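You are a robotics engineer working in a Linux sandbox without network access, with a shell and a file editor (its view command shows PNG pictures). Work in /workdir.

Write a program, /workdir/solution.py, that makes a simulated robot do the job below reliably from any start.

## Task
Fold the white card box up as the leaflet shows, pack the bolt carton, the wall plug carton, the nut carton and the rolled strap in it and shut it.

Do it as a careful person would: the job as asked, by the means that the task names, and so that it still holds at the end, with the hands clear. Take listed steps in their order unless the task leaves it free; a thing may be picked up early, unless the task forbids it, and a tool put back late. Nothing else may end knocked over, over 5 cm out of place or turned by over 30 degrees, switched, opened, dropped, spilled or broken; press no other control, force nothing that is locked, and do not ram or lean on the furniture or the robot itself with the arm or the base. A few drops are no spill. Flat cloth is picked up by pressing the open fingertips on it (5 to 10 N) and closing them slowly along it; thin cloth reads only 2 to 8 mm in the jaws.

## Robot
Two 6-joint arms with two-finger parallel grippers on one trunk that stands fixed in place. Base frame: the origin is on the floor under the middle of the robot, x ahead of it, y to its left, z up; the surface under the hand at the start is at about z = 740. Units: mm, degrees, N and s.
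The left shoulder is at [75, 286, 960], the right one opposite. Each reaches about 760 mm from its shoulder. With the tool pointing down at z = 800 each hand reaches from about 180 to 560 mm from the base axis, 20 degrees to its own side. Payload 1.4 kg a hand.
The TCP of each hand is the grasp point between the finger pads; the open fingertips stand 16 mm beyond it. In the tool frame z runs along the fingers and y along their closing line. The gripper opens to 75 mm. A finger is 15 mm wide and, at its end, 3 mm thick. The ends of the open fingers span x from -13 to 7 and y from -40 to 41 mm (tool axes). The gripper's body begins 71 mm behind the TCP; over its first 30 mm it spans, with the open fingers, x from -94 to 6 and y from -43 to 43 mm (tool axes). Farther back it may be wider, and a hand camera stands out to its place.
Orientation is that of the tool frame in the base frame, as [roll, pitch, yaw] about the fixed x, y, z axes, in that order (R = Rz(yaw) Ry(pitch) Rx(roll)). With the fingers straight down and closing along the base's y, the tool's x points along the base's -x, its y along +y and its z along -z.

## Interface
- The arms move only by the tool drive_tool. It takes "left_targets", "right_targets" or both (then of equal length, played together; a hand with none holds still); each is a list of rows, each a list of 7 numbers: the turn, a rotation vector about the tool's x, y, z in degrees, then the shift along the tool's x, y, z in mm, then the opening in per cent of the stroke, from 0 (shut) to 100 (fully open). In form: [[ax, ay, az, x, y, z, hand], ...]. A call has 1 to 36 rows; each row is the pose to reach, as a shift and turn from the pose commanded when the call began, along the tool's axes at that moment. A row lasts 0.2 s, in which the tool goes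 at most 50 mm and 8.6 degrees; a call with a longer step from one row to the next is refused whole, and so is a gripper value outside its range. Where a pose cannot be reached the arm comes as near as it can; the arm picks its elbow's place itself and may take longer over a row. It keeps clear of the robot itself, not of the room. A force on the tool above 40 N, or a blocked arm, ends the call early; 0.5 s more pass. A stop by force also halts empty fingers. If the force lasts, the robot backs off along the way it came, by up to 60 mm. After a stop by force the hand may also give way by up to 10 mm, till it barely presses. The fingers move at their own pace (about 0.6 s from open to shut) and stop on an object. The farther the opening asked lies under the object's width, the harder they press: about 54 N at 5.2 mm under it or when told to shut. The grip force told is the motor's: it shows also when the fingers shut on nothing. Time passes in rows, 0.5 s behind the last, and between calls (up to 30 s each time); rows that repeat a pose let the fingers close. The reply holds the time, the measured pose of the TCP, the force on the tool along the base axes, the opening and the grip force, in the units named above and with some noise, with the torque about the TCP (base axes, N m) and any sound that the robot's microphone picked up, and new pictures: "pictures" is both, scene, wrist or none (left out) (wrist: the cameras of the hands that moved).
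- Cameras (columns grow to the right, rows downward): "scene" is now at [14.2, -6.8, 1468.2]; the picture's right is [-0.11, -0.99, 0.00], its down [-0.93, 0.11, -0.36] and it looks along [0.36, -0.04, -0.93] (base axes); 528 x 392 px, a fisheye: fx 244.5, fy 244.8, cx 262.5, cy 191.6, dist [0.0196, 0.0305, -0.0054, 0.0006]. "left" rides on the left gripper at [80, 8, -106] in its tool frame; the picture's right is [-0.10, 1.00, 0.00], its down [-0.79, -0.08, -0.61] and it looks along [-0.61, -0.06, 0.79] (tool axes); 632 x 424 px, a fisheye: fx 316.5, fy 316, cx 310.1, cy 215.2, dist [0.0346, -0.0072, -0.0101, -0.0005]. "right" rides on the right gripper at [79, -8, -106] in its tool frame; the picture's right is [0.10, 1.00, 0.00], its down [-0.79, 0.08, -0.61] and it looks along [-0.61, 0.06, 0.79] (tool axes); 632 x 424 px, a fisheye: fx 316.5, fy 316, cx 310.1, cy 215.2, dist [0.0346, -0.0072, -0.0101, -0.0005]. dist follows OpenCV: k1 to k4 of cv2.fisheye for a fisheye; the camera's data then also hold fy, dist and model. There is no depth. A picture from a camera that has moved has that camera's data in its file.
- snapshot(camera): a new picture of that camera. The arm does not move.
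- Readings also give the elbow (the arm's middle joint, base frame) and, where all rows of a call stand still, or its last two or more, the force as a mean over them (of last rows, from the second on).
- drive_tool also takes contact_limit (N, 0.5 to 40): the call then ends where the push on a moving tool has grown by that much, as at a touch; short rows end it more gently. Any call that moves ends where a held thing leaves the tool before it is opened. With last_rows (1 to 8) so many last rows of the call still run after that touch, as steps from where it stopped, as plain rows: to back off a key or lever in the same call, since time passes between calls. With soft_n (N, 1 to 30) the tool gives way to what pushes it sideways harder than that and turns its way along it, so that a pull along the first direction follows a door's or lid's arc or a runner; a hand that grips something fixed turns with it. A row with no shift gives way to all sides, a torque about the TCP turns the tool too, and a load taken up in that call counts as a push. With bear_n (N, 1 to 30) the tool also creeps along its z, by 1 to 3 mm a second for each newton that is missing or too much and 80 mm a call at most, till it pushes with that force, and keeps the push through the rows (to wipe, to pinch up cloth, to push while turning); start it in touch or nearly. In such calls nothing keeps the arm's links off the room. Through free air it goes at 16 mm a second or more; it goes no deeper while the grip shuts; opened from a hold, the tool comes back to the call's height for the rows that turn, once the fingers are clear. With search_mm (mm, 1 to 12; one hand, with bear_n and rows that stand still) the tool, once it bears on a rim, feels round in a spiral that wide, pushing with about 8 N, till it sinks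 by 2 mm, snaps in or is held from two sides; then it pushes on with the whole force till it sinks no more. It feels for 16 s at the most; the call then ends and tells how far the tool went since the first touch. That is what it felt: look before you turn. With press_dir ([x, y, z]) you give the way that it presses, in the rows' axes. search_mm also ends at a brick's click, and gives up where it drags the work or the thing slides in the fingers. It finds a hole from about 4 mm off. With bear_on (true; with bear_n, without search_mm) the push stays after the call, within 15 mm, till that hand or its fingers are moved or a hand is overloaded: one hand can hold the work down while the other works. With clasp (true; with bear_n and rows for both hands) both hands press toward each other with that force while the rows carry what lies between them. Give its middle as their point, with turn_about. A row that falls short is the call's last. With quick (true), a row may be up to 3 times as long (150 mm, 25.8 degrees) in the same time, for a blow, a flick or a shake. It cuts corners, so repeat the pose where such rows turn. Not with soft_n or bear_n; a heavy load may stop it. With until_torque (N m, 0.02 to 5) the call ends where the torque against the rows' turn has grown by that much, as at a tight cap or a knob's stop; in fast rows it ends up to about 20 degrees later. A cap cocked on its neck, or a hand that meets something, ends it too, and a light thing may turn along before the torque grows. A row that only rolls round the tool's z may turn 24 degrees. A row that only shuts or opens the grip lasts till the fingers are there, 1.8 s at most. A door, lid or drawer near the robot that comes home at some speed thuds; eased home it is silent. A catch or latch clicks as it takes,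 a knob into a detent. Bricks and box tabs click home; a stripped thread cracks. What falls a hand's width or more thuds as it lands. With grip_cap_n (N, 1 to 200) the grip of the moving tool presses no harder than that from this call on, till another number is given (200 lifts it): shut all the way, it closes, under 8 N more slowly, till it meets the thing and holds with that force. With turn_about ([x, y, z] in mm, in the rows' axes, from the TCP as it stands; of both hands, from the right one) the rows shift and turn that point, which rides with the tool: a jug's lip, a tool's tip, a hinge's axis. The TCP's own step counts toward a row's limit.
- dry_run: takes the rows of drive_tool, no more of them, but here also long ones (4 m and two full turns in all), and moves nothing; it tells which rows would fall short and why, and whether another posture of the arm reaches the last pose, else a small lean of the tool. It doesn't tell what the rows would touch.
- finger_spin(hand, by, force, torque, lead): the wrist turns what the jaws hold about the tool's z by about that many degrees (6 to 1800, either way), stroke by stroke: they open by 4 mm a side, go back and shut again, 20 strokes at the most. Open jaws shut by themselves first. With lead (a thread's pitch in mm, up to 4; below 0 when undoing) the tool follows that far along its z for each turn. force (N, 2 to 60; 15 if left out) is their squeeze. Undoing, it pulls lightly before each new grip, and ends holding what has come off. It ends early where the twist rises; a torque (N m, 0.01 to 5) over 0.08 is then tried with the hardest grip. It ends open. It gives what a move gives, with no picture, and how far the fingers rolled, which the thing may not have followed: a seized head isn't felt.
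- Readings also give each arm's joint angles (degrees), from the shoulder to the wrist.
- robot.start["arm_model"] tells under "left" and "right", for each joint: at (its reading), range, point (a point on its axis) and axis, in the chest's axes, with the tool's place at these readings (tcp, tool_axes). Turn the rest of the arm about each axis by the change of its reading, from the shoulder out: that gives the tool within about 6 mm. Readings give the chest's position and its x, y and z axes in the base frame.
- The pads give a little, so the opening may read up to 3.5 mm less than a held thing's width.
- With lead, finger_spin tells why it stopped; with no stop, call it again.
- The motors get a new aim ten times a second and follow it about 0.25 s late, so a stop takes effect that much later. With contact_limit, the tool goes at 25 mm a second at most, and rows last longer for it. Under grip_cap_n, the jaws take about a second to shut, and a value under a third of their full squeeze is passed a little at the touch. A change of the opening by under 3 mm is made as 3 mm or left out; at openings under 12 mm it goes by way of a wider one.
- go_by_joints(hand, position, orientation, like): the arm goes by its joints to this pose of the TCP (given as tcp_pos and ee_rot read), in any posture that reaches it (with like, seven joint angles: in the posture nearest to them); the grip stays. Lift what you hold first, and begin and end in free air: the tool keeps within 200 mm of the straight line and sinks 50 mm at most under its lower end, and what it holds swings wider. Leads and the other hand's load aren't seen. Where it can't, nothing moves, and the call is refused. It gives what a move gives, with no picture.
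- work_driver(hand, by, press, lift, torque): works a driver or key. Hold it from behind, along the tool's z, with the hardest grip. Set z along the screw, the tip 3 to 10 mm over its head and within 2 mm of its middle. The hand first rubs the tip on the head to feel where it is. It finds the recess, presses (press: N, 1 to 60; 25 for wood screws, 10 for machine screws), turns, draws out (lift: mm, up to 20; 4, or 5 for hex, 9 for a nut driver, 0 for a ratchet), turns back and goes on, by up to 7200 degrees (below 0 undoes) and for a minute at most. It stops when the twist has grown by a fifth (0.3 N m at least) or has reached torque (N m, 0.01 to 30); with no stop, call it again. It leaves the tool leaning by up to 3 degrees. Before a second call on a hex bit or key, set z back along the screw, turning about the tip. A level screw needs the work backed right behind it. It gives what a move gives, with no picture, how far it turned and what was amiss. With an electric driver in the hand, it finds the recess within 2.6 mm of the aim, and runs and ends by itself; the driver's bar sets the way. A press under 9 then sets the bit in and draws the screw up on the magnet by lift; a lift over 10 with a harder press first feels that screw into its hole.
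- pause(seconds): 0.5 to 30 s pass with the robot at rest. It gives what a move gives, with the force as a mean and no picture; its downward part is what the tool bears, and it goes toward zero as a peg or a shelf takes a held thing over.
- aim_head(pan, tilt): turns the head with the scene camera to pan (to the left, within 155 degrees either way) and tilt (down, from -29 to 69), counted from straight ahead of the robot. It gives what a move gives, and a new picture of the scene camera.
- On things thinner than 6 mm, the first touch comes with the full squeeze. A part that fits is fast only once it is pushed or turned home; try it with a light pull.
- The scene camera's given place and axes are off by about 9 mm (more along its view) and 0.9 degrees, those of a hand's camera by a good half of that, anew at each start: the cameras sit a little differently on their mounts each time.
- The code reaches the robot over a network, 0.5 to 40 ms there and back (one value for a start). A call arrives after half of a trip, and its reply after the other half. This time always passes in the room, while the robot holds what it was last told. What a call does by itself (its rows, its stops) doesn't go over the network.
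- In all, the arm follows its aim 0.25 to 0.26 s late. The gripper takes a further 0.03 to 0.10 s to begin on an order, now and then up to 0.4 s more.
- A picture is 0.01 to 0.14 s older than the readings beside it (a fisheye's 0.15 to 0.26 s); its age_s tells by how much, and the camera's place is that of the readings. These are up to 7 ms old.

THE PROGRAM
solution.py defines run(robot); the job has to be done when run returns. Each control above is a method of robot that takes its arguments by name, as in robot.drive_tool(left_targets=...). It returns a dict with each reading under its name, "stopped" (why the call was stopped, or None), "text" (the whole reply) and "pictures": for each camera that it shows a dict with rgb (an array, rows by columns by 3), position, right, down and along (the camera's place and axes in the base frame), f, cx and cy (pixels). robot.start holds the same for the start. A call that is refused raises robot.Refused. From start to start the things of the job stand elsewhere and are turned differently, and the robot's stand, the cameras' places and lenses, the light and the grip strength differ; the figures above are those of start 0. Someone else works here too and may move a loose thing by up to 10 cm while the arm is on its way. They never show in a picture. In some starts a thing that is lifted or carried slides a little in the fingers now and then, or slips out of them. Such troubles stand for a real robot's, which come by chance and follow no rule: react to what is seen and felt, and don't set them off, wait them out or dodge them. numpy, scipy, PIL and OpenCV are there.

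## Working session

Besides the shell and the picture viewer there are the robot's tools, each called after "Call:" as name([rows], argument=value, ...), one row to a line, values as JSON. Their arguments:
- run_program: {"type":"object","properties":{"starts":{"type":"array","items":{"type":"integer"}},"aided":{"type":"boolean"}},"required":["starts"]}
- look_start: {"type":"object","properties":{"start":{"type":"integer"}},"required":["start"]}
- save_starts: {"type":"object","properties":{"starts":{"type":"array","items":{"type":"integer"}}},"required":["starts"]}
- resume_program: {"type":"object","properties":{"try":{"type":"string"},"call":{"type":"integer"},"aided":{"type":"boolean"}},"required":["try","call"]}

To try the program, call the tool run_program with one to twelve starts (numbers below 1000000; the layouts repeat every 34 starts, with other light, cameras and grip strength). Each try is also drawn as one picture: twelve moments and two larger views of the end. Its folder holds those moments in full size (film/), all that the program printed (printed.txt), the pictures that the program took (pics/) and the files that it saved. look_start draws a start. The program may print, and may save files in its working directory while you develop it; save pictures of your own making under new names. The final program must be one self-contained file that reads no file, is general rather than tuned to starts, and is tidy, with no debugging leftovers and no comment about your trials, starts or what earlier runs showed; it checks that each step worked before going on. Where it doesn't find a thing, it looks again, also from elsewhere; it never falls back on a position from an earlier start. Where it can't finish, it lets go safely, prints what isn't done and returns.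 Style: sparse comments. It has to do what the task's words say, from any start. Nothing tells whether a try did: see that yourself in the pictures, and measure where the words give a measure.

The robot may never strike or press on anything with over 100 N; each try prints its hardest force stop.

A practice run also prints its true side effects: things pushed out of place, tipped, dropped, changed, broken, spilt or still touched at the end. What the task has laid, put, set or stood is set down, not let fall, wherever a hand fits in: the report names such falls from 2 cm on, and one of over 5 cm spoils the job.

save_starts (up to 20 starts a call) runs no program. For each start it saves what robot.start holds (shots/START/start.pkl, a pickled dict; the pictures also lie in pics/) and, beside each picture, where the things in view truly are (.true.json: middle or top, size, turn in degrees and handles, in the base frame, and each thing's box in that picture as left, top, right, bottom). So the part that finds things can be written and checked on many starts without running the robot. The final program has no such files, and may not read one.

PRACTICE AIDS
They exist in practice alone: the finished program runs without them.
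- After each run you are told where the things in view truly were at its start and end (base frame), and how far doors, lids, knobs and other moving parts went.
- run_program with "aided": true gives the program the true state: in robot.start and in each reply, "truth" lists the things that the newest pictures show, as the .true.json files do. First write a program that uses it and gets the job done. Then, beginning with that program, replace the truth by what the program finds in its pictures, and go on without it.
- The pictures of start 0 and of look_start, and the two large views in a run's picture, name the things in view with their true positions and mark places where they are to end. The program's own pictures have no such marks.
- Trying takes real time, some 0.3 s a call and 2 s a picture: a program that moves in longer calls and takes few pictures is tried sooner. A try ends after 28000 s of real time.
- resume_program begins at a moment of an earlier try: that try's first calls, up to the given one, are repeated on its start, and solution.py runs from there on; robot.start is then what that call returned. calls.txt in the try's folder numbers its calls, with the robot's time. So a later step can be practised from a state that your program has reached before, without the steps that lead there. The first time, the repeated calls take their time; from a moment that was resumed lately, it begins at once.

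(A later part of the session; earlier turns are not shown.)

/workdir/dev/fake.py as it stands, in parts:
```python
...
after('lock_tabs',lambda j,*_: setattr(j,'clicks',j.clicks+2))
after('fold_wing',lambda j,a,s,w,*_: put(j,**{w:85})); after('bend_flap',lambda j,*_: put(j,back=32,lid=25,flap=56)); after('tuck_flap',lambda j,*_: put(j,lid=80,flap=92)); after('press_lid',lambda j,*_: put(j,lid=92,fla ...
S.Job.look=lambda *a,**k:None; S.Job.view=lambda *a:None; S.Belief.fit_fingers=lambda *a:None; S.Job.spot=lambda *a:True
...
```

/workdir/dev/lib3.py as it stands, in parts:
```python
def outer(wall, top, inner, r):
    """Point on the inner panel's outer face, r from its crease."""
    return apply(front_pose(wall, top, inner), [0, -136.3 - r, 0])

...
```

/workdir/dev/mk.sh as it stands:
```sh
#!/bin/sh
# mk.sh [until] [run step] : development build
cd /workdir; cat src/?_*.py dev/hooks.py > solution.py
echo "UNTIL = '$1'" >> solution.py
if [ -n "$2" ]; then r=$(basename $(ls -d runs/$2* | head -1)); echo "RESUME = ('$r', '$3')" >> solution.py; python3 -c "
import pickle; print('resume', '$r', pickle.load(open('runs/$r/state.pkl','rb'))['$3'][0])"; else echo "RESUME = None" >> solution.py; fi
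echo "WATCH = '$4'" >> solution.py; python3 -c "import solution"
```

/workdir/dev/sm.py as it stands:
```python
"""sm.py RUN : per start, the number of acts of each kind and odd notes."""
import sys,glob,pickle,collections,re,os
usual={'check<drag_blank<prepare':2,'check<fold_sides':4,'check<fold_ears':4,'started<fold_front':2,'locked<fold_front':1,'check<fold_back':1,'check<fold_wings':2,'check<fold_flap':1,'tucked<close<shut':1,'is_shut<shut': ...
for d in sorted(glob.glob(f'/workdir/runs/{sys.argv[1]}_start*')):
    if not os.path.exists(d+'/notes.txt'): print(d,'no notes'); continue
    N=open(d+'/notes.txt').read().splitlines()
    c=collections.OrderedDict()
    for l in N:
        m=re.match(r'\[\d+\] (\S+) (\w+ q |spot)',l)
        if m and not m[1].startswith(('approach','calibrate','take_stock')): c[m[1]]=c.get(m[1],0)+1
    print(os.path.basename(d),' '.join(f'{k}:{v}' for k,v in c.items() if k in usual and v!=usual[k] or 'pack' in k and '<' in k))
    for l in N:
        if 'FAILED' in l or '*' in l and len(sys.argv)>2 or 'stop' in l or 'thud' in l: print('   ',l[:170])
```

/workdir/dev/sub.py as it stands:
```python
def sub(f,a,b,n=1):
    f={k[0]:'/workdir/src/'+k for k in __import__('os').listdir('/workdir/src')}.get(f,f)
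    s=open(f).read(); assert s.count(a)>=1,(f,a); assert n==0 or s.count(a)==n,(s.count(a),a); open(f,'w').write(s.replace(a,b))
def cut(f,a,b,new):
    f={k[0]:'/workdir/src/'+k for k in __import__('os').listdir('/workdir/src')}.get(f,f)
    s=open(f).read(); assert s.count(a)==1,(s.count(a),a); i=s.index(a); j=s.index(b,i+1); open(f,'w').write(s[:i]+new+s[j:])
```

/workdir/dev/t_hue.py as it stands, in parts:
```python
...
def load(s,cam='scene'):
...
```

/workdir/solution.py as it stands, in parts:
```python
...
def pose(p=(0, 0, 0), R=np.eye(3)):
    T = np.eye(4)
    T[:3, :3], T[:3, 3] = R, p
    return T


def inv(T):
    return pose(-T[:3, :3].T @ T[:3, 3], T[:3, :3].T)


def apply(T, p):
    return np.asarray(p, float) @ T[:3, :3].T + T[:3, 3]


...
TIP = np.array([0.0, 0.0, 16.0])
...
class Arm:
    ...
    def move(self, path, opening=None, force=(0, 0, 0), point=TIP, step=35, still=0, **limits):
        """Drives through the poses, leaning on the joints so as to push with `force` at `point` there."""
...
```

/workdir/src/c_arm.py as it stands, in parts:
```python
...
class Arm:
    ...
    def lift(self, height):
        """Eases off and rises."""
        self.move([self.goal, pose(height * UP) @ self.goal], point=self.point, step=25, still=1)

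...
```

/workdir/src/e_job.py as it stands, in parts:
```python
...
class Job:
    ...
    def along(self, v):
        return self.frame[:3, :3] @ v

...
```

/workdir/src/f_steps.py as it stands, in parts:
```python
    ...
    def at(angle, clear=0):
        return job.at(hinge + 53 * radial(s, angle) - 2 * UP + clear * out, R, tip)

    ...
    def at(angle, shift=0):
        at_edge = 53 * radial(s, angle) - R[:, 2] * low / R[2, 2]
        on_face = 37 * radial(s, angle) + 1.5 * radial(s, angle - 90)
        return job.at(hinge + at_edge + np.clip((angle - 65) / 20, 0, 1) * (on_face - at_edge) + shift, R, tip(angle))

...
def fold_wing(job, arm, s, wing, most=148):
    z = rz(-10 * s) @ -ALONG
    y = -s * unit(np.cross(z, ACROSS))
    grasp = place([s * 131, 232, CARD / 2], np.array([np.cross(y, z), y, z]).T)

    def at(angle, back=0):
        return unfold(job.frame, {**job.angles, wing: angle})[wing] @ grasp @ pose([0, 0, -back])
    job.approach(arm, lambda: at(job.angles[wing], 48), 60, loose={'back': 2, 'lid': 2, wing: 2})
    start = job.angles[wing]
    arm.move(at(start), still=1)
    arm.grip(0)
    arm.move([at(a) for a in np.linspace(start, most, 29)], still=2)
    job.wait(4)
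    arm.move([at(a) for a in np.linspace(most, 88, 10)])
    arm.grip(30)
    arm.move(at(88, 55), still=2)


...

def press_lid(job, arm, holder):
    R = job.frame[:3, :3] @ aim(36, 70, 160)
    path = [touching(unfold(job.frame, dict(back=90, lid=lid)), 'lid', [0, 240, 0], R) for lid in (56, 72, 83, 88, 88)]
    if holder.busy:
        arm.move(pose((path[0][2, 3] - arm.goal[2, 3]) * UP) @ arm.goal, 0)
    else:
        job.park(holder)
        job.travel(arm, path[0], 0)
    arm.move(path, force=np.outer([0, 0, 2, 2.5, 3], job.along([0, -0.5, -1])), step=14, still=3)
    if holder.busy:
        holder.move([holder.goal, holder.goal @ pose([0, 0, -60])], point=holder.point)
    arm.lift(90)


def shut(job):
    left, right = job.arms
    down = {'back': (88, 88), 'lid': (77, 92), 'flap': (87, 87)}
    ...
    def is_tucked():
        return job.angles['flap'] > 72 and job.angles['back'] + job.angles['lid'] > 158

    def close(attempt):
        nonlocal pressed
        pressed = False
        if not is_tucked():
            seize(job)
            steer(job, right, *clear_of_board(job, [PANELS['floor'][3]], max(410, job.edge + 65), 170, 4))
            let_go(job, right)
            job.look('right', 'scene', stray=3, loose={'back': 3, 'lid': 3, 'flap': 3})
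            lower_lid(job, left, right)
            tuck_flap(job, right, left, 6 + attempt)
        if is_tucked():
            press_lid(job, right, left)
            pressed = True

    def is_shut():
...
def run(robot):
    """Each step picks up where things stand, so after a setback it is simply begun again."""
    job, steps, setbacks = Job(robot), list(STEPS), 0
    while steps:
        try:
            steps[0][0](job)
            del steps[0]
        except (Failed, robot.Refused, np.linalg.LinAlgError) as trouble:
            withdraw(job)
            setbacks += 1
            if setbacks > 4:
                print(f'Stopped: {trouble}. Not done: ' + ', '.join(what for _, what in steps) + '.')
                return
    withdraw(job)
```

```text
truly, parts that move: white card box left front ear turns from 90 (shut) to 0 (open) degrees: -0 at the start, -12.2 to 151.1 on the way, 89.6 at the end; white card box left side turns from 90 (shut) to 0 (open) degrees: -0 at the start, -0 to 140.5 on the way, 89.5 at the end; white card box front wall turns from 90 (shut) to 0 (open) degrees: -0 at the start, -4.2 to 90.5 on the way, 89.5 at the end; white card box wall top turns from 90 (shut) to 0 (open) degrees: -0 at the start, -0.2 to 97.1 on the way, 85.8 at the end; white card box inner wall turns from 90 (shut) to 0 (open) degrees: -0 at the start, -0 to 110.1 on the way, 93.5 at the end; white card box left back ear turns from 90 (shut) to 0 (open) degrees: 0 at the start, -12.2 to 152.5 on the way, 90.4 at the end; white card box back wall turns from 90 (shut) to 0 (open) degrees: -0 at the start, -1.4 to 90.5 on the way, 88.5 at the end; white card box right front ear turns from 90 (shut) to 0 (open) degrees: -0 at the start, -12.2 to 150.8 on the way,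 89.6 at the end
all steps done

start 322: the program ran to its end; ended at 944 s after 442 calls; force stops 0; side effects: none; picture: runs/109_start322/film.png
truly, at the start (base frame, mm): white card box middle [516.0, -6.0, 741.0], turned 20.0 degrees; bolt carton middle [696.0, -264.0, 763.0], turned -77.0 degrees; white card box inside top [515.0, -4.0, 743.0], turned 20.0 degrees; wall plug carton middle [630.0, -300.0, 763.0], turned -77.0 degrees; nut carton middle [548.0, -268.0, 763.0], turned -77.0 degrees; rolled strap middle [506.0, -354.0, 763.0], turned -77.0 degrees; white card box left back ear middle [360.0, 47.0, 741.0], turned to 0.0 degrees (shut 90.0, open 0.0); white card box left lid wing middle [336.0, 147.0, 741.0], turned to 0.0 degrees (shut 90.0, open 0.0); white card box left side middle [395.0, -49.0, 741.0], turned to 0.0 degrees (shut 90.0, open 0.0); white card box left front ear middle [431.0, -146.0, 741.0], turned to -0.0 degrees (shut 90.0, open 0.0); white card box back wall middle [480.0, 91.0, 741.0], turned to -0.0 degrees (shut 90.0, open 0.0); white card box lid middle [447.0, 184.0, 741.0], turned to -0.0 degrees (shut 90.0, open 0.0); wax tin middle [470.0, -465.0, 761.0], turned -90.0 degrees; white card box lid flap middle [415.0, 271.0, 741.0], turned to 0.0 degrees (shut 90.0, open 0.0); wax pad middle [430.0, -538.0, 750.0], turned -90.0 degrees; fittings board middle [594.0, -288.0, 746.0], turned -77.0 degrees
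truly, at the end (base frame, mm): wax pad middle [430.0, -538.0, 750.0], turned -90.0 degrees; wax tin middle [470.0, -465.0, 761.0], turned -90.0 degrees; wax tin lid middle [470.0, -610.0, 746.0], turned -90.0 degrees; white card box back wall middle [418.0, 246.0, 768.0], turned to 88.2 degrees (shut 90.0, open 0.0); white card box left lid wing middle [327.0, 165.0, 772.0], turned to 88.0 degrees (shut 90.0, open 0.0); white card box left side middle [323.0, 160.0, 768.0], turned to 89.6 degrees (shut 90.0, open 0.0); white card box lid middle [424.0, 176.0, 792.0], turned to 93.6 degrees (shut 90.0, open 0.0); duster middle [670.0, -546.0, 762.0], its own corners [[746.0, -624.0, 741.0], [777.0, -512.0, 743.0], [623.0, -488.0, 741.0], [598.0, -679.0, 741.0]], 28% lying open; fittings board middle [594.0, -288.0, 746.0], turned -77.0 degrees
truly, parts that move: white card box left back ear turns from 90 (shut) to 0 (open) degrees: 0 at the start, -6.7 to 152.1 on the way, 90.1 at the end; white card box left lid wing turns from 90 (shut) to 0 (open) degrees: 0 at the start, 0 to 144.9 on the way, 88 at the end; white card box left side turns from 90 (shut) to 0 (open) degrees: 0 at the start, 0 to 137.9 on the way, 89.6 at the end; white card box left front ear turns from 90 (shut) to 0 (open) degrees: -0 at the start, -6.7 to 151.4 on the way, 89.6 at the end; white card box back wall turns from 90 (shut) to 0 (open) degrees: -0 at the start, -1.3 to 90.5 on the way, 88.2 at the end; white card box lid turns from 90 (shut) to 0 (open) degrees: -0 at the start, -2.6 to 93.6 on the way, 93.6 at the end; white card box lid flap turns from 90 (shut) to 0 (open) degrees: 0 at the start, -12.9 to 108.6 on the way, 86.2 at the end; white card box inner wall turns from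 90 (shut) to 0 (open) degrees: -0 at the start, -0 to 110.1 on the way, 93.7 at the end
FAILED in prepare Failed('the box has been moved')
all steps done

start 341: the program ran to its end; ended at 910 s after 410 calls; force stops 0; side effects: none; picture: runs/109_start341/film.png
truly, at the start (base frame, mm): white card box middle [439.0, 238.0, 741.0], turned 1.0 degrees; bolt carton middle [625.0, -117.0, 763.0], turned -106.0 degrees; white card box inside top [439.0, 240.0, 743.0], turned 1.0 degrees; wall plug carton middle [550.0, -117.0, 763.0], turned -106.0 degrees; nut carton middle [494.0, -49.0, 763.0], turned -106.0 degrees; rolled strap middle [415.0, -104.0, 763.0], turned -106.0 degrees; white card box left front ear middle [313.0, 133.0, 741.0], turned to -0.0 degrees (shut 90.0, open 0.0); white card box front wall middle [441.0, 135.0, 741.0], turned to -0.0 degrees (shut 90.0, open 0.0); white card box left side middle [311.0, 236.0, 741.0], turned to -0.0 degrees (shut 90.0, open 0.0); white card box wall top middle [442.0, 105.0, 741.0], turned to -0.0 degrees (shut 90.0, open 0.0); wax tin lid middle [420.0, -410.0, 746.0], turned -90.0 degrees; white card box inner wall middle [442.0, 75.0, 741.0], turned to -0.0 degrees (shut 90.0, open 0.0); wax pad middle [380.0, -338.0, 750.0], turned -90.0 degrees; white card box left back ear middle [310.0, 338.0, 741.0], turned to 0.0 degrees (shut 90.0, open 0.0); white card box back wall middle [438.0, 341.0, 741.0], turned to -0.0 degrees (shut 90.0, open 0.0); white card box right front ear middle [569.0, 138.0, 741.0], turned to -0.0 degrees (shut 90.0, open 0.0)
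truly, at the end (base frame, mm): wax tin lid middle [420.0, -410.0, 746.0], turned -90.0 degrees; wax pad middle [380.0, -338.0, 750.0], turned -90.0 degrees; white card box back wall middle [411.0, 238.0, 768.0], turned to 87.8 degrees (shut 90.0, open 0.0); wax tin middle [420.0, -265.0, 761.0], turned -90.0 degrees; white card box left lid wing middle [319.0, 157.0, 772.0], turned to 88.0 degrees (shut 90.0, open 0.0); white card box lid middle [416.0, 167.0, 793.0], turned to 93.6 degrees (shut 90.0, open 0.0); white card box left side middle [315.0, 153.0, 768.0], turned to 89.5 degrees (shut 90.0, open 0.0); duster middle [620.0, -346.0, 762.0], its own corners [[696.0, -424.0, 741.0], [727.0, -312.0, 743.0], [573.0, -288.0, 741.0], [548.0, -479.0, 741.0]], 28% lying open; white card box right side middle [518.0, 168.0, 768.0], turned to 89.5 degrees (shut 90.0, open 0.0)
truly, parts that move: white card box left front ear turns from 90 (shut) to 0 (open) degrees: -0 at the start, -7.7 to 152.1 on the way, 89.6 at the end; white card box front wall turns from 90 (shut) to 0 (open) degrees: -0 at the start, -3.5 to 90.7 on the way, 89.5 at the end; white card box left side turns from 90 (shut) to 0 (open) degrees: -0 at the start, -0 to 138.4 on the way, 89.5 at the end; white card box wall top turns from 90 (shut) to 0 (open) degrees: -0 at the start, -0.2 to 97.1 on the way, 85.2 at the end; white card box inner wall turns from 90 (shut) to 0 (open) degrees: -0 at the start, -0 to 109 on the way, 94 at the end; white card box left back ear turns from 90 (shut) to 0 (open) degrees: 0 at the start, -7.6 to 151.7 on the way, 89.8 at the end; white card box back wall turns from 90 (shut) to 0 (open) degrees: -0 at the start, -1.4 to 90.5 on the way, 87.8 at the end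; white card box right front ear turns from 90 (shut) to 0 (open) degrees: -0 at the start, -13.4 to 151.4 on the way, 89.6 at the end
all steps done
```

```bash
cd /workdir; python3 dev/sm.py 109 | grep -v "held thing\|lower<" | cut -c1-200; grep -h "\*" runs/109_*/notes.txt | grep -v "lock_tabs\|is_shut\|tuck_flap\|started\|locked\|close<shut\|lift_front" | cut -c1-170; grep -v calibrate runs/109_start322/notes.txt | sed -n 6,22p | cut -c1-150; grep -h "check<fold_ears" runs/109_*/notes.txt | awk '{print $NF}' | tr '\n' ' '
```

```text
109_start312 started<fold_front:3 search_item<pack:5 check<pack:7 carry<pack:4 pull<carry<pack:1 is_shut<shut:2
109_start313 check<drag_blank<prepare:3 started<fold_front:3 search_item<pack:5 check<pack:5 carry<pack:4 is_shut<shut:2
109_start314 started<fold_front:3 search_item<pack:5 carry<pack:4 check<pack:8 pull<carry<pack:3 is_shut<shut:2
109_start315 check<drag_blank<prepare:1 check<fold_sides:5 search_item<pack:5 carry<pack:4 check<pack:4 is_shut<shut:2
    [83]   !! hold<fold_sides stopped in row 9 (right hand): the force on the tool passed its limit at 40 N (the readings are from after the stop); the commanded pose is now 
109_start316 check<drag_blank<prepare:3 locked<fold_front:2 search_item<pack:5 check<pack:5 carry<pack:4 is_shut<shut:2
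109_start317 search_item<pack:5 check<pack:6 carry<pack:4 pull<carry<pack:1 is_shut<shut:4
109_start318 search_item<pack:5 check<pack:7 carry<pack:4 pull<carry<pack:2 is_shut<shut:2
109_start319 check<drag_blank<prepare:1 check<fold_sides:5 search_item<pack:5 check<pack:8 carry<pack:4 pull<carry<pack:3 is_shut<shut:2
109_start320 check<fold_sides:5 locked<fold_front:2 search_item<pack:5 carry<pack:4 check<pack:8 pull<carry<pack:2 is_shut<shut:2
    [92]   !! hold<fold_sides stopped in row 8 (right hand): the force on the tool passed its limit at 40 N (the readings are from after the stop); the commanded pose is now 
109_start321 search_item<pack:5 carry<pack:4 check<pack:6 pull<carry<pack:2 is_shut<shut:2
109_start322 check<drag_blank<prepare:3 check<fold_wings:3 search_item<pack:5 carry<pack:4 check<pack:6 pull<carry<pack:2 is_shut<shut:2
    [28] FAILED Failed('the box has been moved') 
109_start341 search_item<pack:5 carry<pack:4 check<pack:6 pull<carry<pack:2 is_shut<shut:2
[297] check<fold_flap ls q 72 0.68 [415 210  29  -1] err [ 3.7 -1.6 -0.1 -1.6] back=29(30) lid=27(24) flap=49(58)*
[286] check<fold_wings ls q 55 0.60 [402 216  60  20] err [ 7.8  1.2 -0.3  0.1] nw=20(84)*
[288] approach<fold_wing<fold_wings l q 21 0.56 [402 216  60  20] err [ 7.4  1.  -0.4  0.2] lid=0(-2) nw=23(84)*
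[6] == prepare clock 9.1
[21] approach<hold<drag l q 36 0.84 [518 -12  20   0] err [ 1.9 -6.3 -0.5 -0. ]
[28] check<drag_blank<prepare ls q 71 0.89 [423 177   8   0] err [ 4.7 -6.7 -1.  -0. ]
[28] FAILED Failed('the box has been moved') 
[30] == prepare clock 55.3
[45] approach<hold<drag l q 33 0.89 [423 177   8   0] err [ 4.5 -7.1 -0.7 -0. ]
[52] check<drag_blank<prepare ls q 62 0.87 [392 231   3   0] err [ 5.  -6.1 -1.2  0. ]
[54] approach<hold<drag l q 29 0.88 [392 231   3   0] err [ 5.2 -6.3 -1.3 -0. ]
[62] check<drag_blank<prepare ls q 62 0.88 [386 243   1   0] err [ 5.1 -6.7 -0.6 -0. ]
[89] prepare s q 27 0.86 [387 247   2   0] err [ 5.6 -3.2 -0.  -0. ]
[90] take_stock<prepare spot bolt carton scene [ 696. -263.  753.] ('err', array([-0.2,  0.8,  1.1]), 5, 'tilt', 0)
[90] take_stock<prepare spot wall plug carton scene [ 635. -300.  753.] ('err', array([4.9, 0.4, 1.1]), -2, 'tilt', 0)
[90] take_stock<prepare spot nut carton scene [ 554. -267.  753.] ('err', array([6.4, 1.3, 1.1]), -4, 'tilt', 0)
[90] take_stock<prepare spot rolled strap scene [ 512. -352.  753.] ('err', array([6.4, 1.9, 1.1]), 77, 'tilt', 0)
[90] == fold_sides clock 153.5
[93] approach<hold<drag l q 30 0.89 [386 247   2   0] err [ 5.4 -3.1  0.1 -0. ]
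[101] check<drag_blank<fold_sides ls q 60 0.88 [405 244   2   0] err [ 5.7 -3.6 -0.2 -0. ]
fbe=88(88) ffe=88(88) nbe=88(88) nfe=89(88) fbe=88(88) ffe=88(88) nbe=89(88) nfe=89(88) fbe=88(88) ffe=88(88) nbe=88(88) nfe=89(88) fbe=88(88) ffe=89(88) nbe=88(88) nfe=89(88) fbe=88(88) ffe=89(88) nbe=88(88) nfe=91(88) fbe=87(88) ffe=88(88) nbe=88(88) nfe=89(88) fbe=88(88) ffe=89(88) nbe=88(88) nfe=89(88) fbe=88(88) ffe=88(88) nbe=88(88) nfe=88(87) fbe=88(88) ffe=89(88) nbe=89(89) nfe=89(88) fbe=88(88) ffe=88(88) nbe=89(89) nfe=92(88) fbe=88(88) ffe=87(88) nbe=89(88) nfe=89(88) fbe=88(88) ffe=89(88) nbe=88(88) nfe=89(88) 
```

```bash
cd /workdir; grep -A12 "== shut" runs/109_start317/notes.txt | tail -9 | cut -c1-170; for s in 316 320; do grep -E "started|locked|roll|lock_tabs" runs/109_start$s/notes.txt | grep -v strap | cut -c1-170; done; python3 dev/pv.py 109_start322 285 286 285r 288
```

```text
[361] approach<take_wall<seize r q 55 0.69 [385  88  37   0] err [ 5.2 -2.4 -0.7  0. ]
[368] close<shut rs q 74 0.68 [411 167   6   0] err [ 4.7 -3.5 -0.4  0. ] flap=64(58)
[378] tuck_flap<close<shut rs q 41 0.73 [411 171   6   0] err [ 5.3 -1.2 -0.5  0. ] back=93(90) lid=56(58)
[384] tuck_flap<close<shut rs q 26 0.51 [415 170   7   0] err [9.  0.6 0.7 0. ] back=87(87) lid=68(87)* flap=67(91)*
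[388] is_shut<shut s q 22 0.84 [411 168   6   0] err [ 5.3 -0.9 -0.1  0. ] lid=77(87)* flap=87(91)
[390] is_shut<shut l q 29 0.81 [413 167   6   0] err [ 7.4 -2.4 -0.4  0. ] lid=91(87)
[396] is_shut<shut s q 20 0.73 [413 168   6   0] err [ 6.5 -1.1 -0.1  0. ] back=89(88) lid=77(93)*
[398] is_shut<shut l q 28 0.81 [414 165   6   0] err [ 7.8 -4.2 -0.2  0. ] back=87(88) lid=91(93)
[398] DONE
[190] started<fold_front r q 51 0.79 [370 251   3   0] err [-2.6  2.2 -0.4 -0. ] wall=19(17) top=5(9)
[201] started<fold_front r q 32 0.64 [371 252   3   0] err [-2.3  3.1 -0.2 -0. ] wall=9(8) top=48(50)
[216] approach<lock_tabs<roll l q 14 0.44 [373 250   2   0] err [ 1.5  3.9 -0.9 -1. ] wall=90(90) top=74(71) inner=105(109) ns=83(88) fs=83(88)
[235] locked<fold_front rs q 71 0.72 [369 249   3   0] err [-2.9  3.   0.2 -0. ] inner=105(109) ns=88(88) fs=88(88)
[238] approach<take_wall<roll rs q 46 0.69 [371 248   3   0] err [-1.4  2.2  0.1 -0. ] top=70(70) inner=104(109)
[242] approach<lock_tabs<roll l q 17 0.56 [371 248   3   0] err [-1.7  2.3 -0.  -0. ] top=74(70) inner=105(110)
[248]   !! grip<lock_tabs<roll heard: click, click
[252]   LOW elbow/gap/limit/plate/block roll<fold_front right [ 62.4  34.2  46.    3.6 150.3] [ 68.4  53.3  62.4  42.  128.8  56.9]
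[257] locked<fold_front rs q 73 0.67 [370 250   3   0] err [-3.2  2.9  0.  -0. ] wall=87(90) top=91(88) inner=97(91)
[177] started<fold_front r q 49 0.75 [403 262   0   0] err [-2.  -0.2  0.1 -0. ] wall=17(17) top=10(9)
[188] started<fold_front r q 33 0.66 [404 262   0   0] err [-0.5  0.9  0.3 -0. ] wall=8(8) top=49(50)
[199]   LOW elbow/gap/limit/plate/block travel<approach<lock_tabs left [26.5 25.8  4.3 66.  82.6] [ 18.8  52.   64.   72.   87.4 -67.8]
[202] approach<lock_tabs<roll l q 17 0.56 [405 261   0   0] err [-0.5 -0.3 -0.7 -1. ] wall=90(90) top=74(71) inner=105(109) ns=87(88) fs=88(88)
[216]   LOW elbow/gap/limit/plate/block roll<fold_front right [ 49.9  12.1  42.5  36.3 191. ] [ 66.1  60.   49.9  45.5 127.3  57.7]
[217]   !! roll<fold_front right hand out of reach, approached as far as the arm can: row 3 (row 3: the arm would meet the other arm; short by 11.0 mm and 0.0 degrees)
[222] locked<fold_front rs q 64 0.64 [403 263   1   0] err [-2.2  1.6 -0.2 -0. ]
[224] approach<take_wall<roll r q 33 0.59 [404 262   0   0] err [-1.5  1.5 -0.8 -0. ]
[228] approach<lock_tabs<roll l q 18 0.62 [404 262   1   0] err [-0.9  1.6 -0.5 -0. ] top=74(70) inner=105(110)
[231]   !! grip<lock_tabs<roll heard: click, click
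[235]   LOW elbow/gap/limit/plate/block roll<fold_front right [ 43.1   3.7  36.4  32.9 190.8] [ 66.7  62.6  43.1  51.6 127.9  58.3]
[236]   !! roll<fold_front right hand out of reach, approached as far as the arm can: row 2 (row 2: the arm would meet the other arm; short by 11.0 mm and 0.0 degrees)
[241] locked<fold_front rs q 66 0.66 [403 262   1   0] err [-2.2  2.4 -0.2 -0. ] wall=87(90) top=86(89) inner=92(90) fs=90(89)
```

View /workdir/pics/m.png

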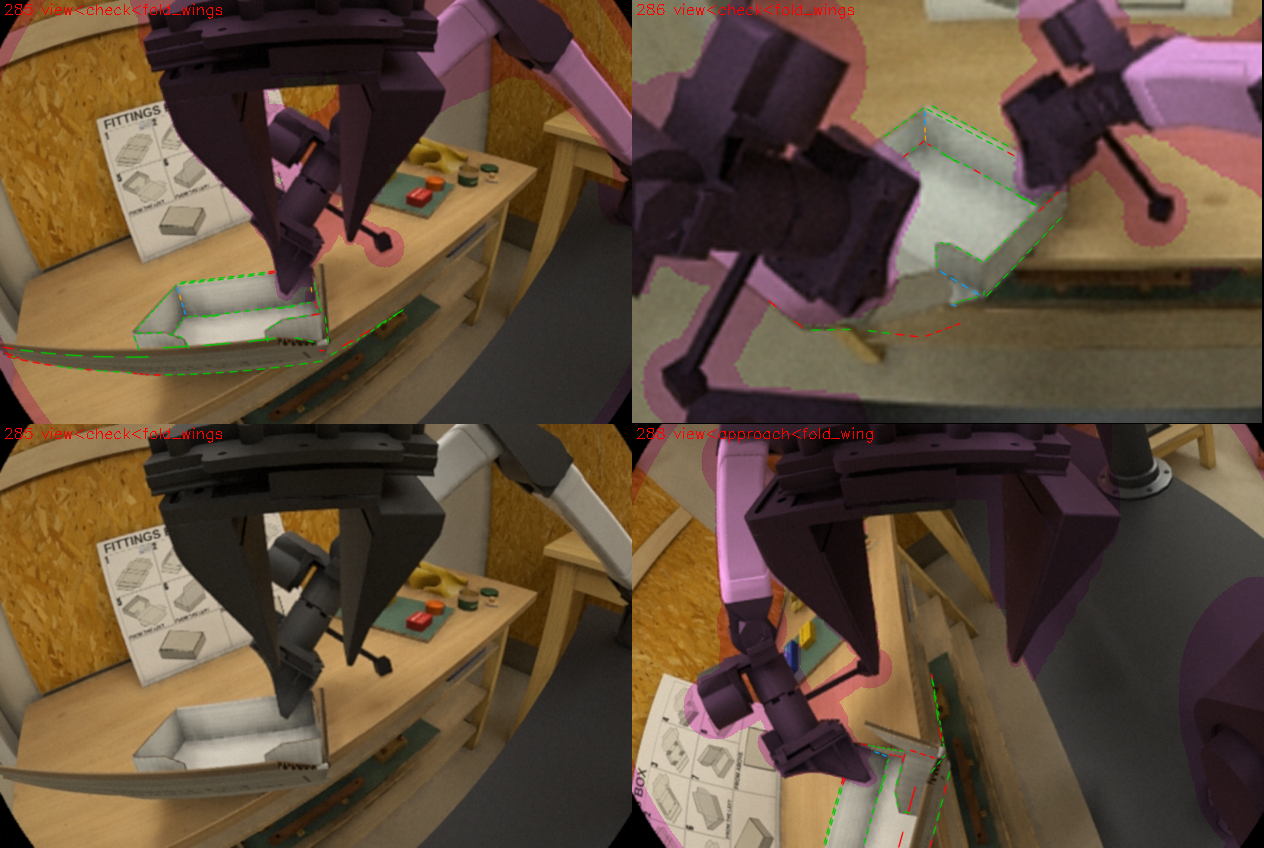

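```bash
cd /workdir; python3 - <<'E'
exec(open('dev/sub.py').read())
sub('src/f_steps.py',"""    arm.move(at(88, 55), still=2)
""","""    arm.move([at(88, 55), at(88, 60) @ pose([0, -28 * s, 0])], still=2)
""")
sub('src/f_steps.py',"setbacks > 4","setbacks > 5")
E
sh dev/mk.sh; python3 - <<'E'
import pickle,glob,sys
sys.path.insert(0,'/workdir')
from solution import *
for d in sorted(glob.glob('/workdir/runs/10[89]_start*')):
    log,looks=pickle.load(open(d+'/log.pkl','rb'))
    out=[]
    for l in log:
        if l['at'].startswith('press_lid') and np.linalg.norm(l['push']['right'])>1 and l['name']=='drive_tool':
            F=inv(l['frame']); out.append((apply(F@l['tool']['right'],TIP).round(1).tolist(), apply(F@l['want']['right'],TIP).round(1).tolist()))
    print(d[-3:],out[-1:])
E
```

```text
300 [([-3.3, -36.8, 54.0], [-0.0, -33.3, 61.4])]
301 [([-4.2, -37.3, 53.2], [-0.0, -33.3, 61.4])]
302 [([-4.8, -37.0, 55.0], [-0.0, -33.3, 61.4])]
303 [([-4.4, -36.0, 56.0], [-0.0, -33.3, 61.4])]
304 [([-2.4, -36.6, 56.2], [-0.0, -33.3, 61.4])]
305 [([-6.3, -36.9, 54.7], [-0.0, -33.3, 61.4])]
306 [([-4.7, -35.9, 56.0], [-0.0, -33.3, 61.4])]
307 [([-4.5, -36.4, 55.7], [-0.0, -33.3, 61.4])]
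308 [([-3.4, -36.1, 56.3], [-0.0, -33.3, 61.4])]
309 [([-4.3, -35.3, 54.8], [-0.0, -33.3, 61.4])]
310 [([-4.1, -37.5, 55.4], [-0.0, -33.3, 61.4])]
311 [([-5.2, -36.2, 55.7], [-0.0, -33.3, 61.4])]
312 [([-3.3, -35.5, 56.6], [-0.0, -33.3, 61.4])]
313 [([-3.3, -36.3, 55.7], [-0.0, -33.3, 61.4])]
314 [([-4.4, -35.9, 55.3], [-0.0, -33.3, 61.4])]
315 [([-4.0, -36.7, 54.2], [-0.0, -33.3, 61.4])]
316 [([-4.5, -34.7, 55.9], [-0.0, -33.3, 61.4])]
317 [([-5.0, -37.8, 54.6], [-0.0, -33.3, 61.4])]
318 [([-5.0, -37.8, 56.9], [-0.0, -33.3, 61.4])]
319 [([-3.6, -37.2, 56.1], [-0.0, -33.3, 61.4])]
320 [([-5.8, -37.5, 54.3], [-0.0, -33.3, 61.4])]
321 [([-3.9, -35.8, 55.4], [-0.0, -33.3, 61.4])]
322 [([-4.0, -35.4, 55.2], [-0.0, -33.3, 61.4])]
341 [([-5.7, -37.0, 54.3], [-0.0, -33.3, 61.4])]
```

```bash
cd /workdir; python3 - <<'E'
exec(open('dev/sub.py').read())
sub('src/f_steps.py',"""def press_lid(job, arm, holder):
""","""def press_lid(job, arm, holder, push):
    \"\"\"Presses the tucked lid home, and tells by the fingertips' height whether it went all the way.\"\"\"
""")
sub('src/f_steps.py',"""    arm.move(path, force=np.outer([0, 0, 2, 2.5, 3], job.along([0, -0.5, -1])), step=14, still=3)
""","""    arm.move(path, force=np.outer([0, 0, 2, 2.5, push], job.along([0, -0.5, -1])), step=14, still=3)
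    home = apply(inv(job.frame) @ arm.tool, TIP)[2] < 60
""")
sub('src/f_steps.py',"""    arm.lift(90)


def shut""","""    arm.lift(90)
    return home


def shut""")
sub('src/f_steps.py',"""        if is_tucked():
            press_lid(job, right, left)
            pressed = True
""","""        pressed = is_tucked() and press_lid(job, right, left, 3 + attempt)
""")
E
sed -i "s/after('press_lid',lambda j,\*_: put(j,lid=92,flap=88))/after('press_lid',lambda j,*_: put(j,lid=92,flap=88)); _pl=S.press_lid; S.press_lid=lambda *a: _pl(*a) or True/" dev/fake.py
sh dev/mk.sh; python3 dev/fake.py 0 2 10 16 20 | cut -c1-150 | grep -v "hold<\|pull<"
```

```text
layout 0 310.0: all steps done
layout 2 260.0: all steps done
layout 10 210.0: all steps done
   travel<approach<catch left block=0
   catch<lift_side<fold_sides left block=-1
   bend_side<fold_sides left block=-1
   roll<fold_front right plate=-2
   travel<locked<fold_front right plate=-0
layout 16 360.0: all steps done
layout 20 310.0: all steps done
```

Call:
run_program(starts=[323,324,325,326,327,328,329,330,331,332,333,356], aided=true)

```text
start 323: the program ran to its end; ended at 869 s after 400 calls; force stops 0; side effects: none; picture: runs/110_start323/film.png
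truly, at the start (base frame, mm): white card box middle [378.0, 173.0, 741.0], turned 0.0 degrees; bolt carton middle [559.0, -213.0, 763.0], turned -97.0 degrees; white card box inside top [378.0, 175.0, 743.0], turned 0.0 degrees; wall plug carton middle [484.0, -224.0, 763.0], turned -97.0 degrees; nut carton middle [418.0, -166.0, 763.0], turned -97.0 degrees; rolled strap middle [349.0, -234.0, 763.0], turned -97.0 degrees; fittings board middle [454.0, -201.0, 746.0], turned -97.0 degrees; wax tin middle [370.0, -365.0, 761.0], turned -90.0 degrees; white card box left front ear middle [251.0, 69.0, 741.0], turned to -0.0 degrees (shut 90.0, open 0.0); white card box left side middle [250.0, 172.0, 741.0], turned to -0.0 degrees (shut 90.0, open 0.0); white card box front wall middle [379.0, 70.0, 741.0], turned to -0.0 degrees (shut 90.0, open 0.0); white card box wall top middle [379.0, 40.0, 741.0], turned to -0.0 degrees (shut 90.0, open 0.0); white card box inner wall middle [379.0, 11.0, 741.0], turned to -0.0 degrees (shut 90.0, open 0.0); wax pad middle [330.0, -438.0, 750.0], turned -90.0 degrees; white card box left back ear middle [249.0, 275.0, 741.0], turned to 0.0 degrees (shut 90.0, open 0.0); white card box back wall middle [377.0, 276.0, 741.0], turned to -0.0 degrees (shut 90.0, open 0.0)
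truly, at the end (base frame, mm): wax tin lid middle [370.0, -510.0, 746.0], turned -90.0 degrees; wax pad middle [330.0, -438.0, 750.0], turned -90.0 degrees; wax tin middle [370.0, -365.0, 761.0], turned -90.0 degrees; duster middle [570.0, -446.0, 762.0], its own corners [[646.0, -524.0, 741.0], [677.0, -412.0, 743.0], [523.0, -388.0, 741.0], [498.0, -579.0, 741.0]], 28% lying open; white card box back wall middle [406.0, 257.0, 768.0], turned to 88.7 degrees (shut 90.0, open 0.0); white card box left lid wing middle [317.0, 172.0, 774.0], turned to 88.0 degrees (shut 90.0, open 0.0); white card box lid middle [414.0, 186.0, 794.0], turned to 91.9 degrees (shut 90.0, open 0.0); fittings board middle [454.0, -201.0, 746.0], turned -97.0 degrees; white card box left side middle [314.0, 168.0, 768.0], turned to 89.3 degrees (shut 90.0, open 0.0); white card box right side middle [516.0, 191.0, 768.0], turned to 89.3 degrees (shut 90.0, open 0.0)
truly, parts that move: white card box left front ear turns from 90 (shut) to 0 (open) degrees: -0 at the start, -11.3 to 151.9 on the way, 89.6 at the end; white card box left side turns from 90 (shut) to 0 (open) degrees: -0 at the start, -0 to 140.1 on the way, 89.3 at the end; white card box front wall turns from 90 (shut) to 0 (open) degrees: -0 at the start, -5.1 to 90.5 on the way, 89.5 at the end; white card box wall top turns from 90 (shut) to 0 (open) degrees: -0 at the start, -0 to 92.7 on the way, 83.6 at the end; white card box inner wall turns from 90 (shut) to 0 (open) degrees: -0 at the start, -1.6 to 109.9 on the way, 95.6 at the end; white card box left back ear turns from 90 (shut) to 0 (open) degrees: 0 at the start, -11.3 to 152 on the way, 91 at the end; white card box back wall turns from 90 (shut) to 0 (open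) degrees: -0 at the start, -1.4 to 90.5 on the way, 88.7 at the end; white card box lid flap turns from 90 (shut) to 0 (open) degrees: 0 at the start, -14.4 to 107.6 on the way, 88.1 at the end
all steps done

start 324: the program ran to its end; ended at 866 s after 403 calls; force stops 0; side effects: none; picture: runs/110_start324/film.png
truly, at the start (base frame, mm): white card box middle [462.0, 156.0, 741.0], turned 19.0 degrees; bolt carton middle [630.0, -174.0, 763.0], turned -86.0 degrees; white card box inside top [462.0, 158.0, 743.0], turned 19.0 degrees; wall plug carton middle [559.0, -199.0, 763.0], turned -86.0 degrees; nut carton middle [484.0, -155.0, 763.0], turned -86.0 degrees; rolled strap middle [428.0, -234.0, 763.0], turned -86.0 degrees; white card box left side middle [341.0, 116.0, 741.0], turned to 0.0 degrees (shut 90.0, open 0.0); white card box left front ear middle [373.0, 18.0, 741.0], turned to -0.0 degrees (shut 90.0, open 0.0); white card box left back ear middle [308.0, 213.0, 741.0], turned to 0.0 degrees (shut 90.0, open 0.0); white card box front wall middle [495.0, 58.0, 741.0], turned to -0.0 degrees (shut 90.0, open 0.0); wax tin middle [420.0, -365.0, 761.0], turned -90.0 degrees; fittings board middle [526.0, -182.0, 746.0], turned -86.0 degrees; white card box wall top middle [504.0, 30.0, 741.0], turned to -0.0 degrees (shut 90.0, open 0.0); white card box inner wall middle [514.0, 2.0, 741.0], turned to -0.0 degrees (shut 90.0, open 0.0); white card box back wall middle [429.0, 254.0, 741.0], turned to -0.0 degrees (shut 90.0, open 0.0); white card box left lid wing middle [286.0, 313.0, 741.0], turned to 0.0 degrees (shut 90.0, open 0.0)
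truly, at the end (base frame, mm): wax pad middle [380.0, -438.0, 750.0], turned -90.0 degrees; wax tin lid middle [420.0, -510.0, 746.0], turned -90.0 degrees; wax tin middle [420.0, -365.0, 761.0], turned -90.0 degrees; white card box back wall middle [403.0, 242.0, 768.0], turned to 88.1 degrees (shut 90.0, open 0.0); white card box left lid wing middle [312.0, 161.0, 773.0], turned to 88.0 degrees (shut 90.0, open 0.0); duster middle [620.0, -446.0, 762.0], its own corners [[696.0, -524.0, 741.0], [727.0, -412.0, 743.0], [573.0, -388.0, 741.0], [548.0, -579.0, 741.0]], 28% lying open; white card box lid middle [409.0, 171.0, 793.0], turned to 93.1 degrees (shut 90.0, open 0.0); white card box left side middle [308.0, 156.0, 768.0], turned to 89.5 degrees (shut 90.0, open 0.0); white card box right side middle [511.0, 173.0, 768.0], turned to 89.5 degrees (shut 90.0, open 0.0)
truly, parts that move: white card box left side turns from 90 (shut) to 0 (open) degrees: 0 at the start, 0 to 141.9 on the way, 89.5 at the end; white card box left front ear turns from 90 (shut) to 0 (open) degrees: -0 at the start, -15.2 to 151.8 on the way, 89.6 at the end; white card box left back ear turns from 90 (shut) to 0 (open) degrees: 0 at the start, -15.1 to 151.3 on the way, 90.1 at the end; white card box front wall turns from 90 (shut) to 0 (open) degrees: -0 at the start, -2.8 to 90.5 on the way, 89.5 at the end; white card box wall top turns from 90 (shut) to 0 (open) degrees: -0 at the start, -0.3 to 97.3 on the way, 85.5 at the end; white card box inner wall turns from 90 (shut) to 0 (open) degrees: -0 at the start, -0 to 109.7 on the way, 93.7 at the end; white card box back wall turns from 90 (shut) to 0 (open) degrees: -0 at the start, -1.4 to 90.5 on the way, 88.1 at the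 end; white card box left lid wing turns from 90 (shut) to 0 (open) degrees: 0 at the start, 0 to 145.2 on the way, 88 at the end
all steps done

start 325: the program ran to its end; ended at 882 s after 406 calls; force stops 0; side effects: none; picture: runs/110_start325/film.png
truly, at the start (base frame, mm): white card box middle [483.0, 52.0, 741.0], turned -6.0 degrees; bolt carton middle [651.0, -266.0, 763.0], turned -99.0 degrees; white card box inside top [483.0, 53.0, 743.0], turned -6.0 degrees; wall plug carton middle [575.0, -275.0, 763.0], turned -99.0 degrees; nut carton middle [512.0, -215.0, 763.0], turned -99.0 degrees; rolled strap middle [440.0, -280.0, 763.0], turned -99.0 degrees; white card box left side middle [356.0, 65.0, 741.0], turned to 0.0 degrees (shut 90.0, open 0.0); white card box left front ear middle [345.0, -37.0, 741.0], turned to -0.0 degrees (shut 90.0, open 0.0); white card box left back ear middle [367.0, 167.0, 741.0], turned to 0.0 degrees (shut 90.0, open 0.0); wax tin middle [420.0, -415.0, 761.0], turned -90.0 degrees; white card box front wall middle [472.0, -51.0, 741.0], turned to -0.0 degrees (shut 90.0, open 0.0); white card box inner wall middle [465.0, -110.0, 741.0], turned to -0.0 degrees (shut 90.0, open 0.0); white card box wall top middle [469.0, -81.0, 741.0], turned to -0.0 degrees (shut 90.0, open 0.0); white card box left lid wing middle [389.0, 268.0, 741.0], turned to 0.0 degrees (shut 90.0, open 0.0); white card box back wall middle [494.0, 154.0, 741.0], turned to -0.0 degrees (shut 90.0, open 0.0); fittings board middle [547.0, -250.0, 746.0], turned -99.0 degrees
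truly, at the end (base frame, mm): wax pad middle [380.0, -488.0, 750.0], turned -90.0 degrees; wax tin lid middle [420.0, -560.0, 746.0], turned -90.0 degrees; wax tin middle [420.0, -415.0, 761.0], turned -90.0 degrees; white card box back wall middle [407.0, 238.0, 768.0], turned to 88.6 degrees (shut 90.0, open 0.0); duster middle [620.0, -496.0, 762.0], its own corners [[696.0, -574.0, 741.0], [727.0, -462.0, 743.0], [573.0, -438.0, 741.0], [548.0, -629.0, 741.0]], 28% lying open; white card box left lid wing middle [315.0, 157.0, 772.0], turned to 88.0 degrees (shut 90.0, open 0.0); white card box lid middle [413.0, 168.0, 792.0], turned to 93.0 degrees (shut 90.0, open 0.0); white card box left side middle [312.0, 153.0, 768.0], turned to 89.5 degrees (shut 90.0, open 0.0); fittings board middle [547.0, -250.0, 746.0], turned -99.0 degrees; white card box right side middle [515.0, 170.0, 768.0], turned to 89.5 degrees (shut 90.0, open 0.0)
truly, parts that move: white card box left side turns from 90 (shut) to 0 (open) degrees: 0 at the start, 0 to 138.7 on the way, 89.5 at the end; white card box left front ear turns from 90 (shut) to 0 (open) degrees: -0 at the start, -8.3 to 152.2 on the way, 89.6 at the end; white card box left back ear turns from 90 (shut) to 0 (open) degrees: 0 at the start, -8.2 to 151.8 on the way, 90.8 at the end; white card box front wall turns from 90 (shut) to 0 (open) degrees: -0 at the start, -5.1 to 90.5 on the way, 89.5 at the end; white card box inner wall turns from 90 (shut) to 0 (open) degrees: -0 at the start, -0.1 to 109.2 on the way, 93.7 at the end; white card box wall top turns from 90 (shut) to 0 (open) degrees: -0 at the start, -0.1 to 97.2 on the way, 85.5 at the end; white card box left lid wing turns from 90 (shut)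 to 0 (open) degrees: 0 at the start, 0 to 145.3 on the way, 88 at the end; white card box back wall turns from 90 (shut) to 0 (open) degrees: -0 at the start, -1.3 to 90.5 on the way, 88.6 at the end
all steps done

start 326: the program ran to its end; ended at 866 s after 397 calls; force stops 0; side effects: none; picture: runs/110_start326/film.png
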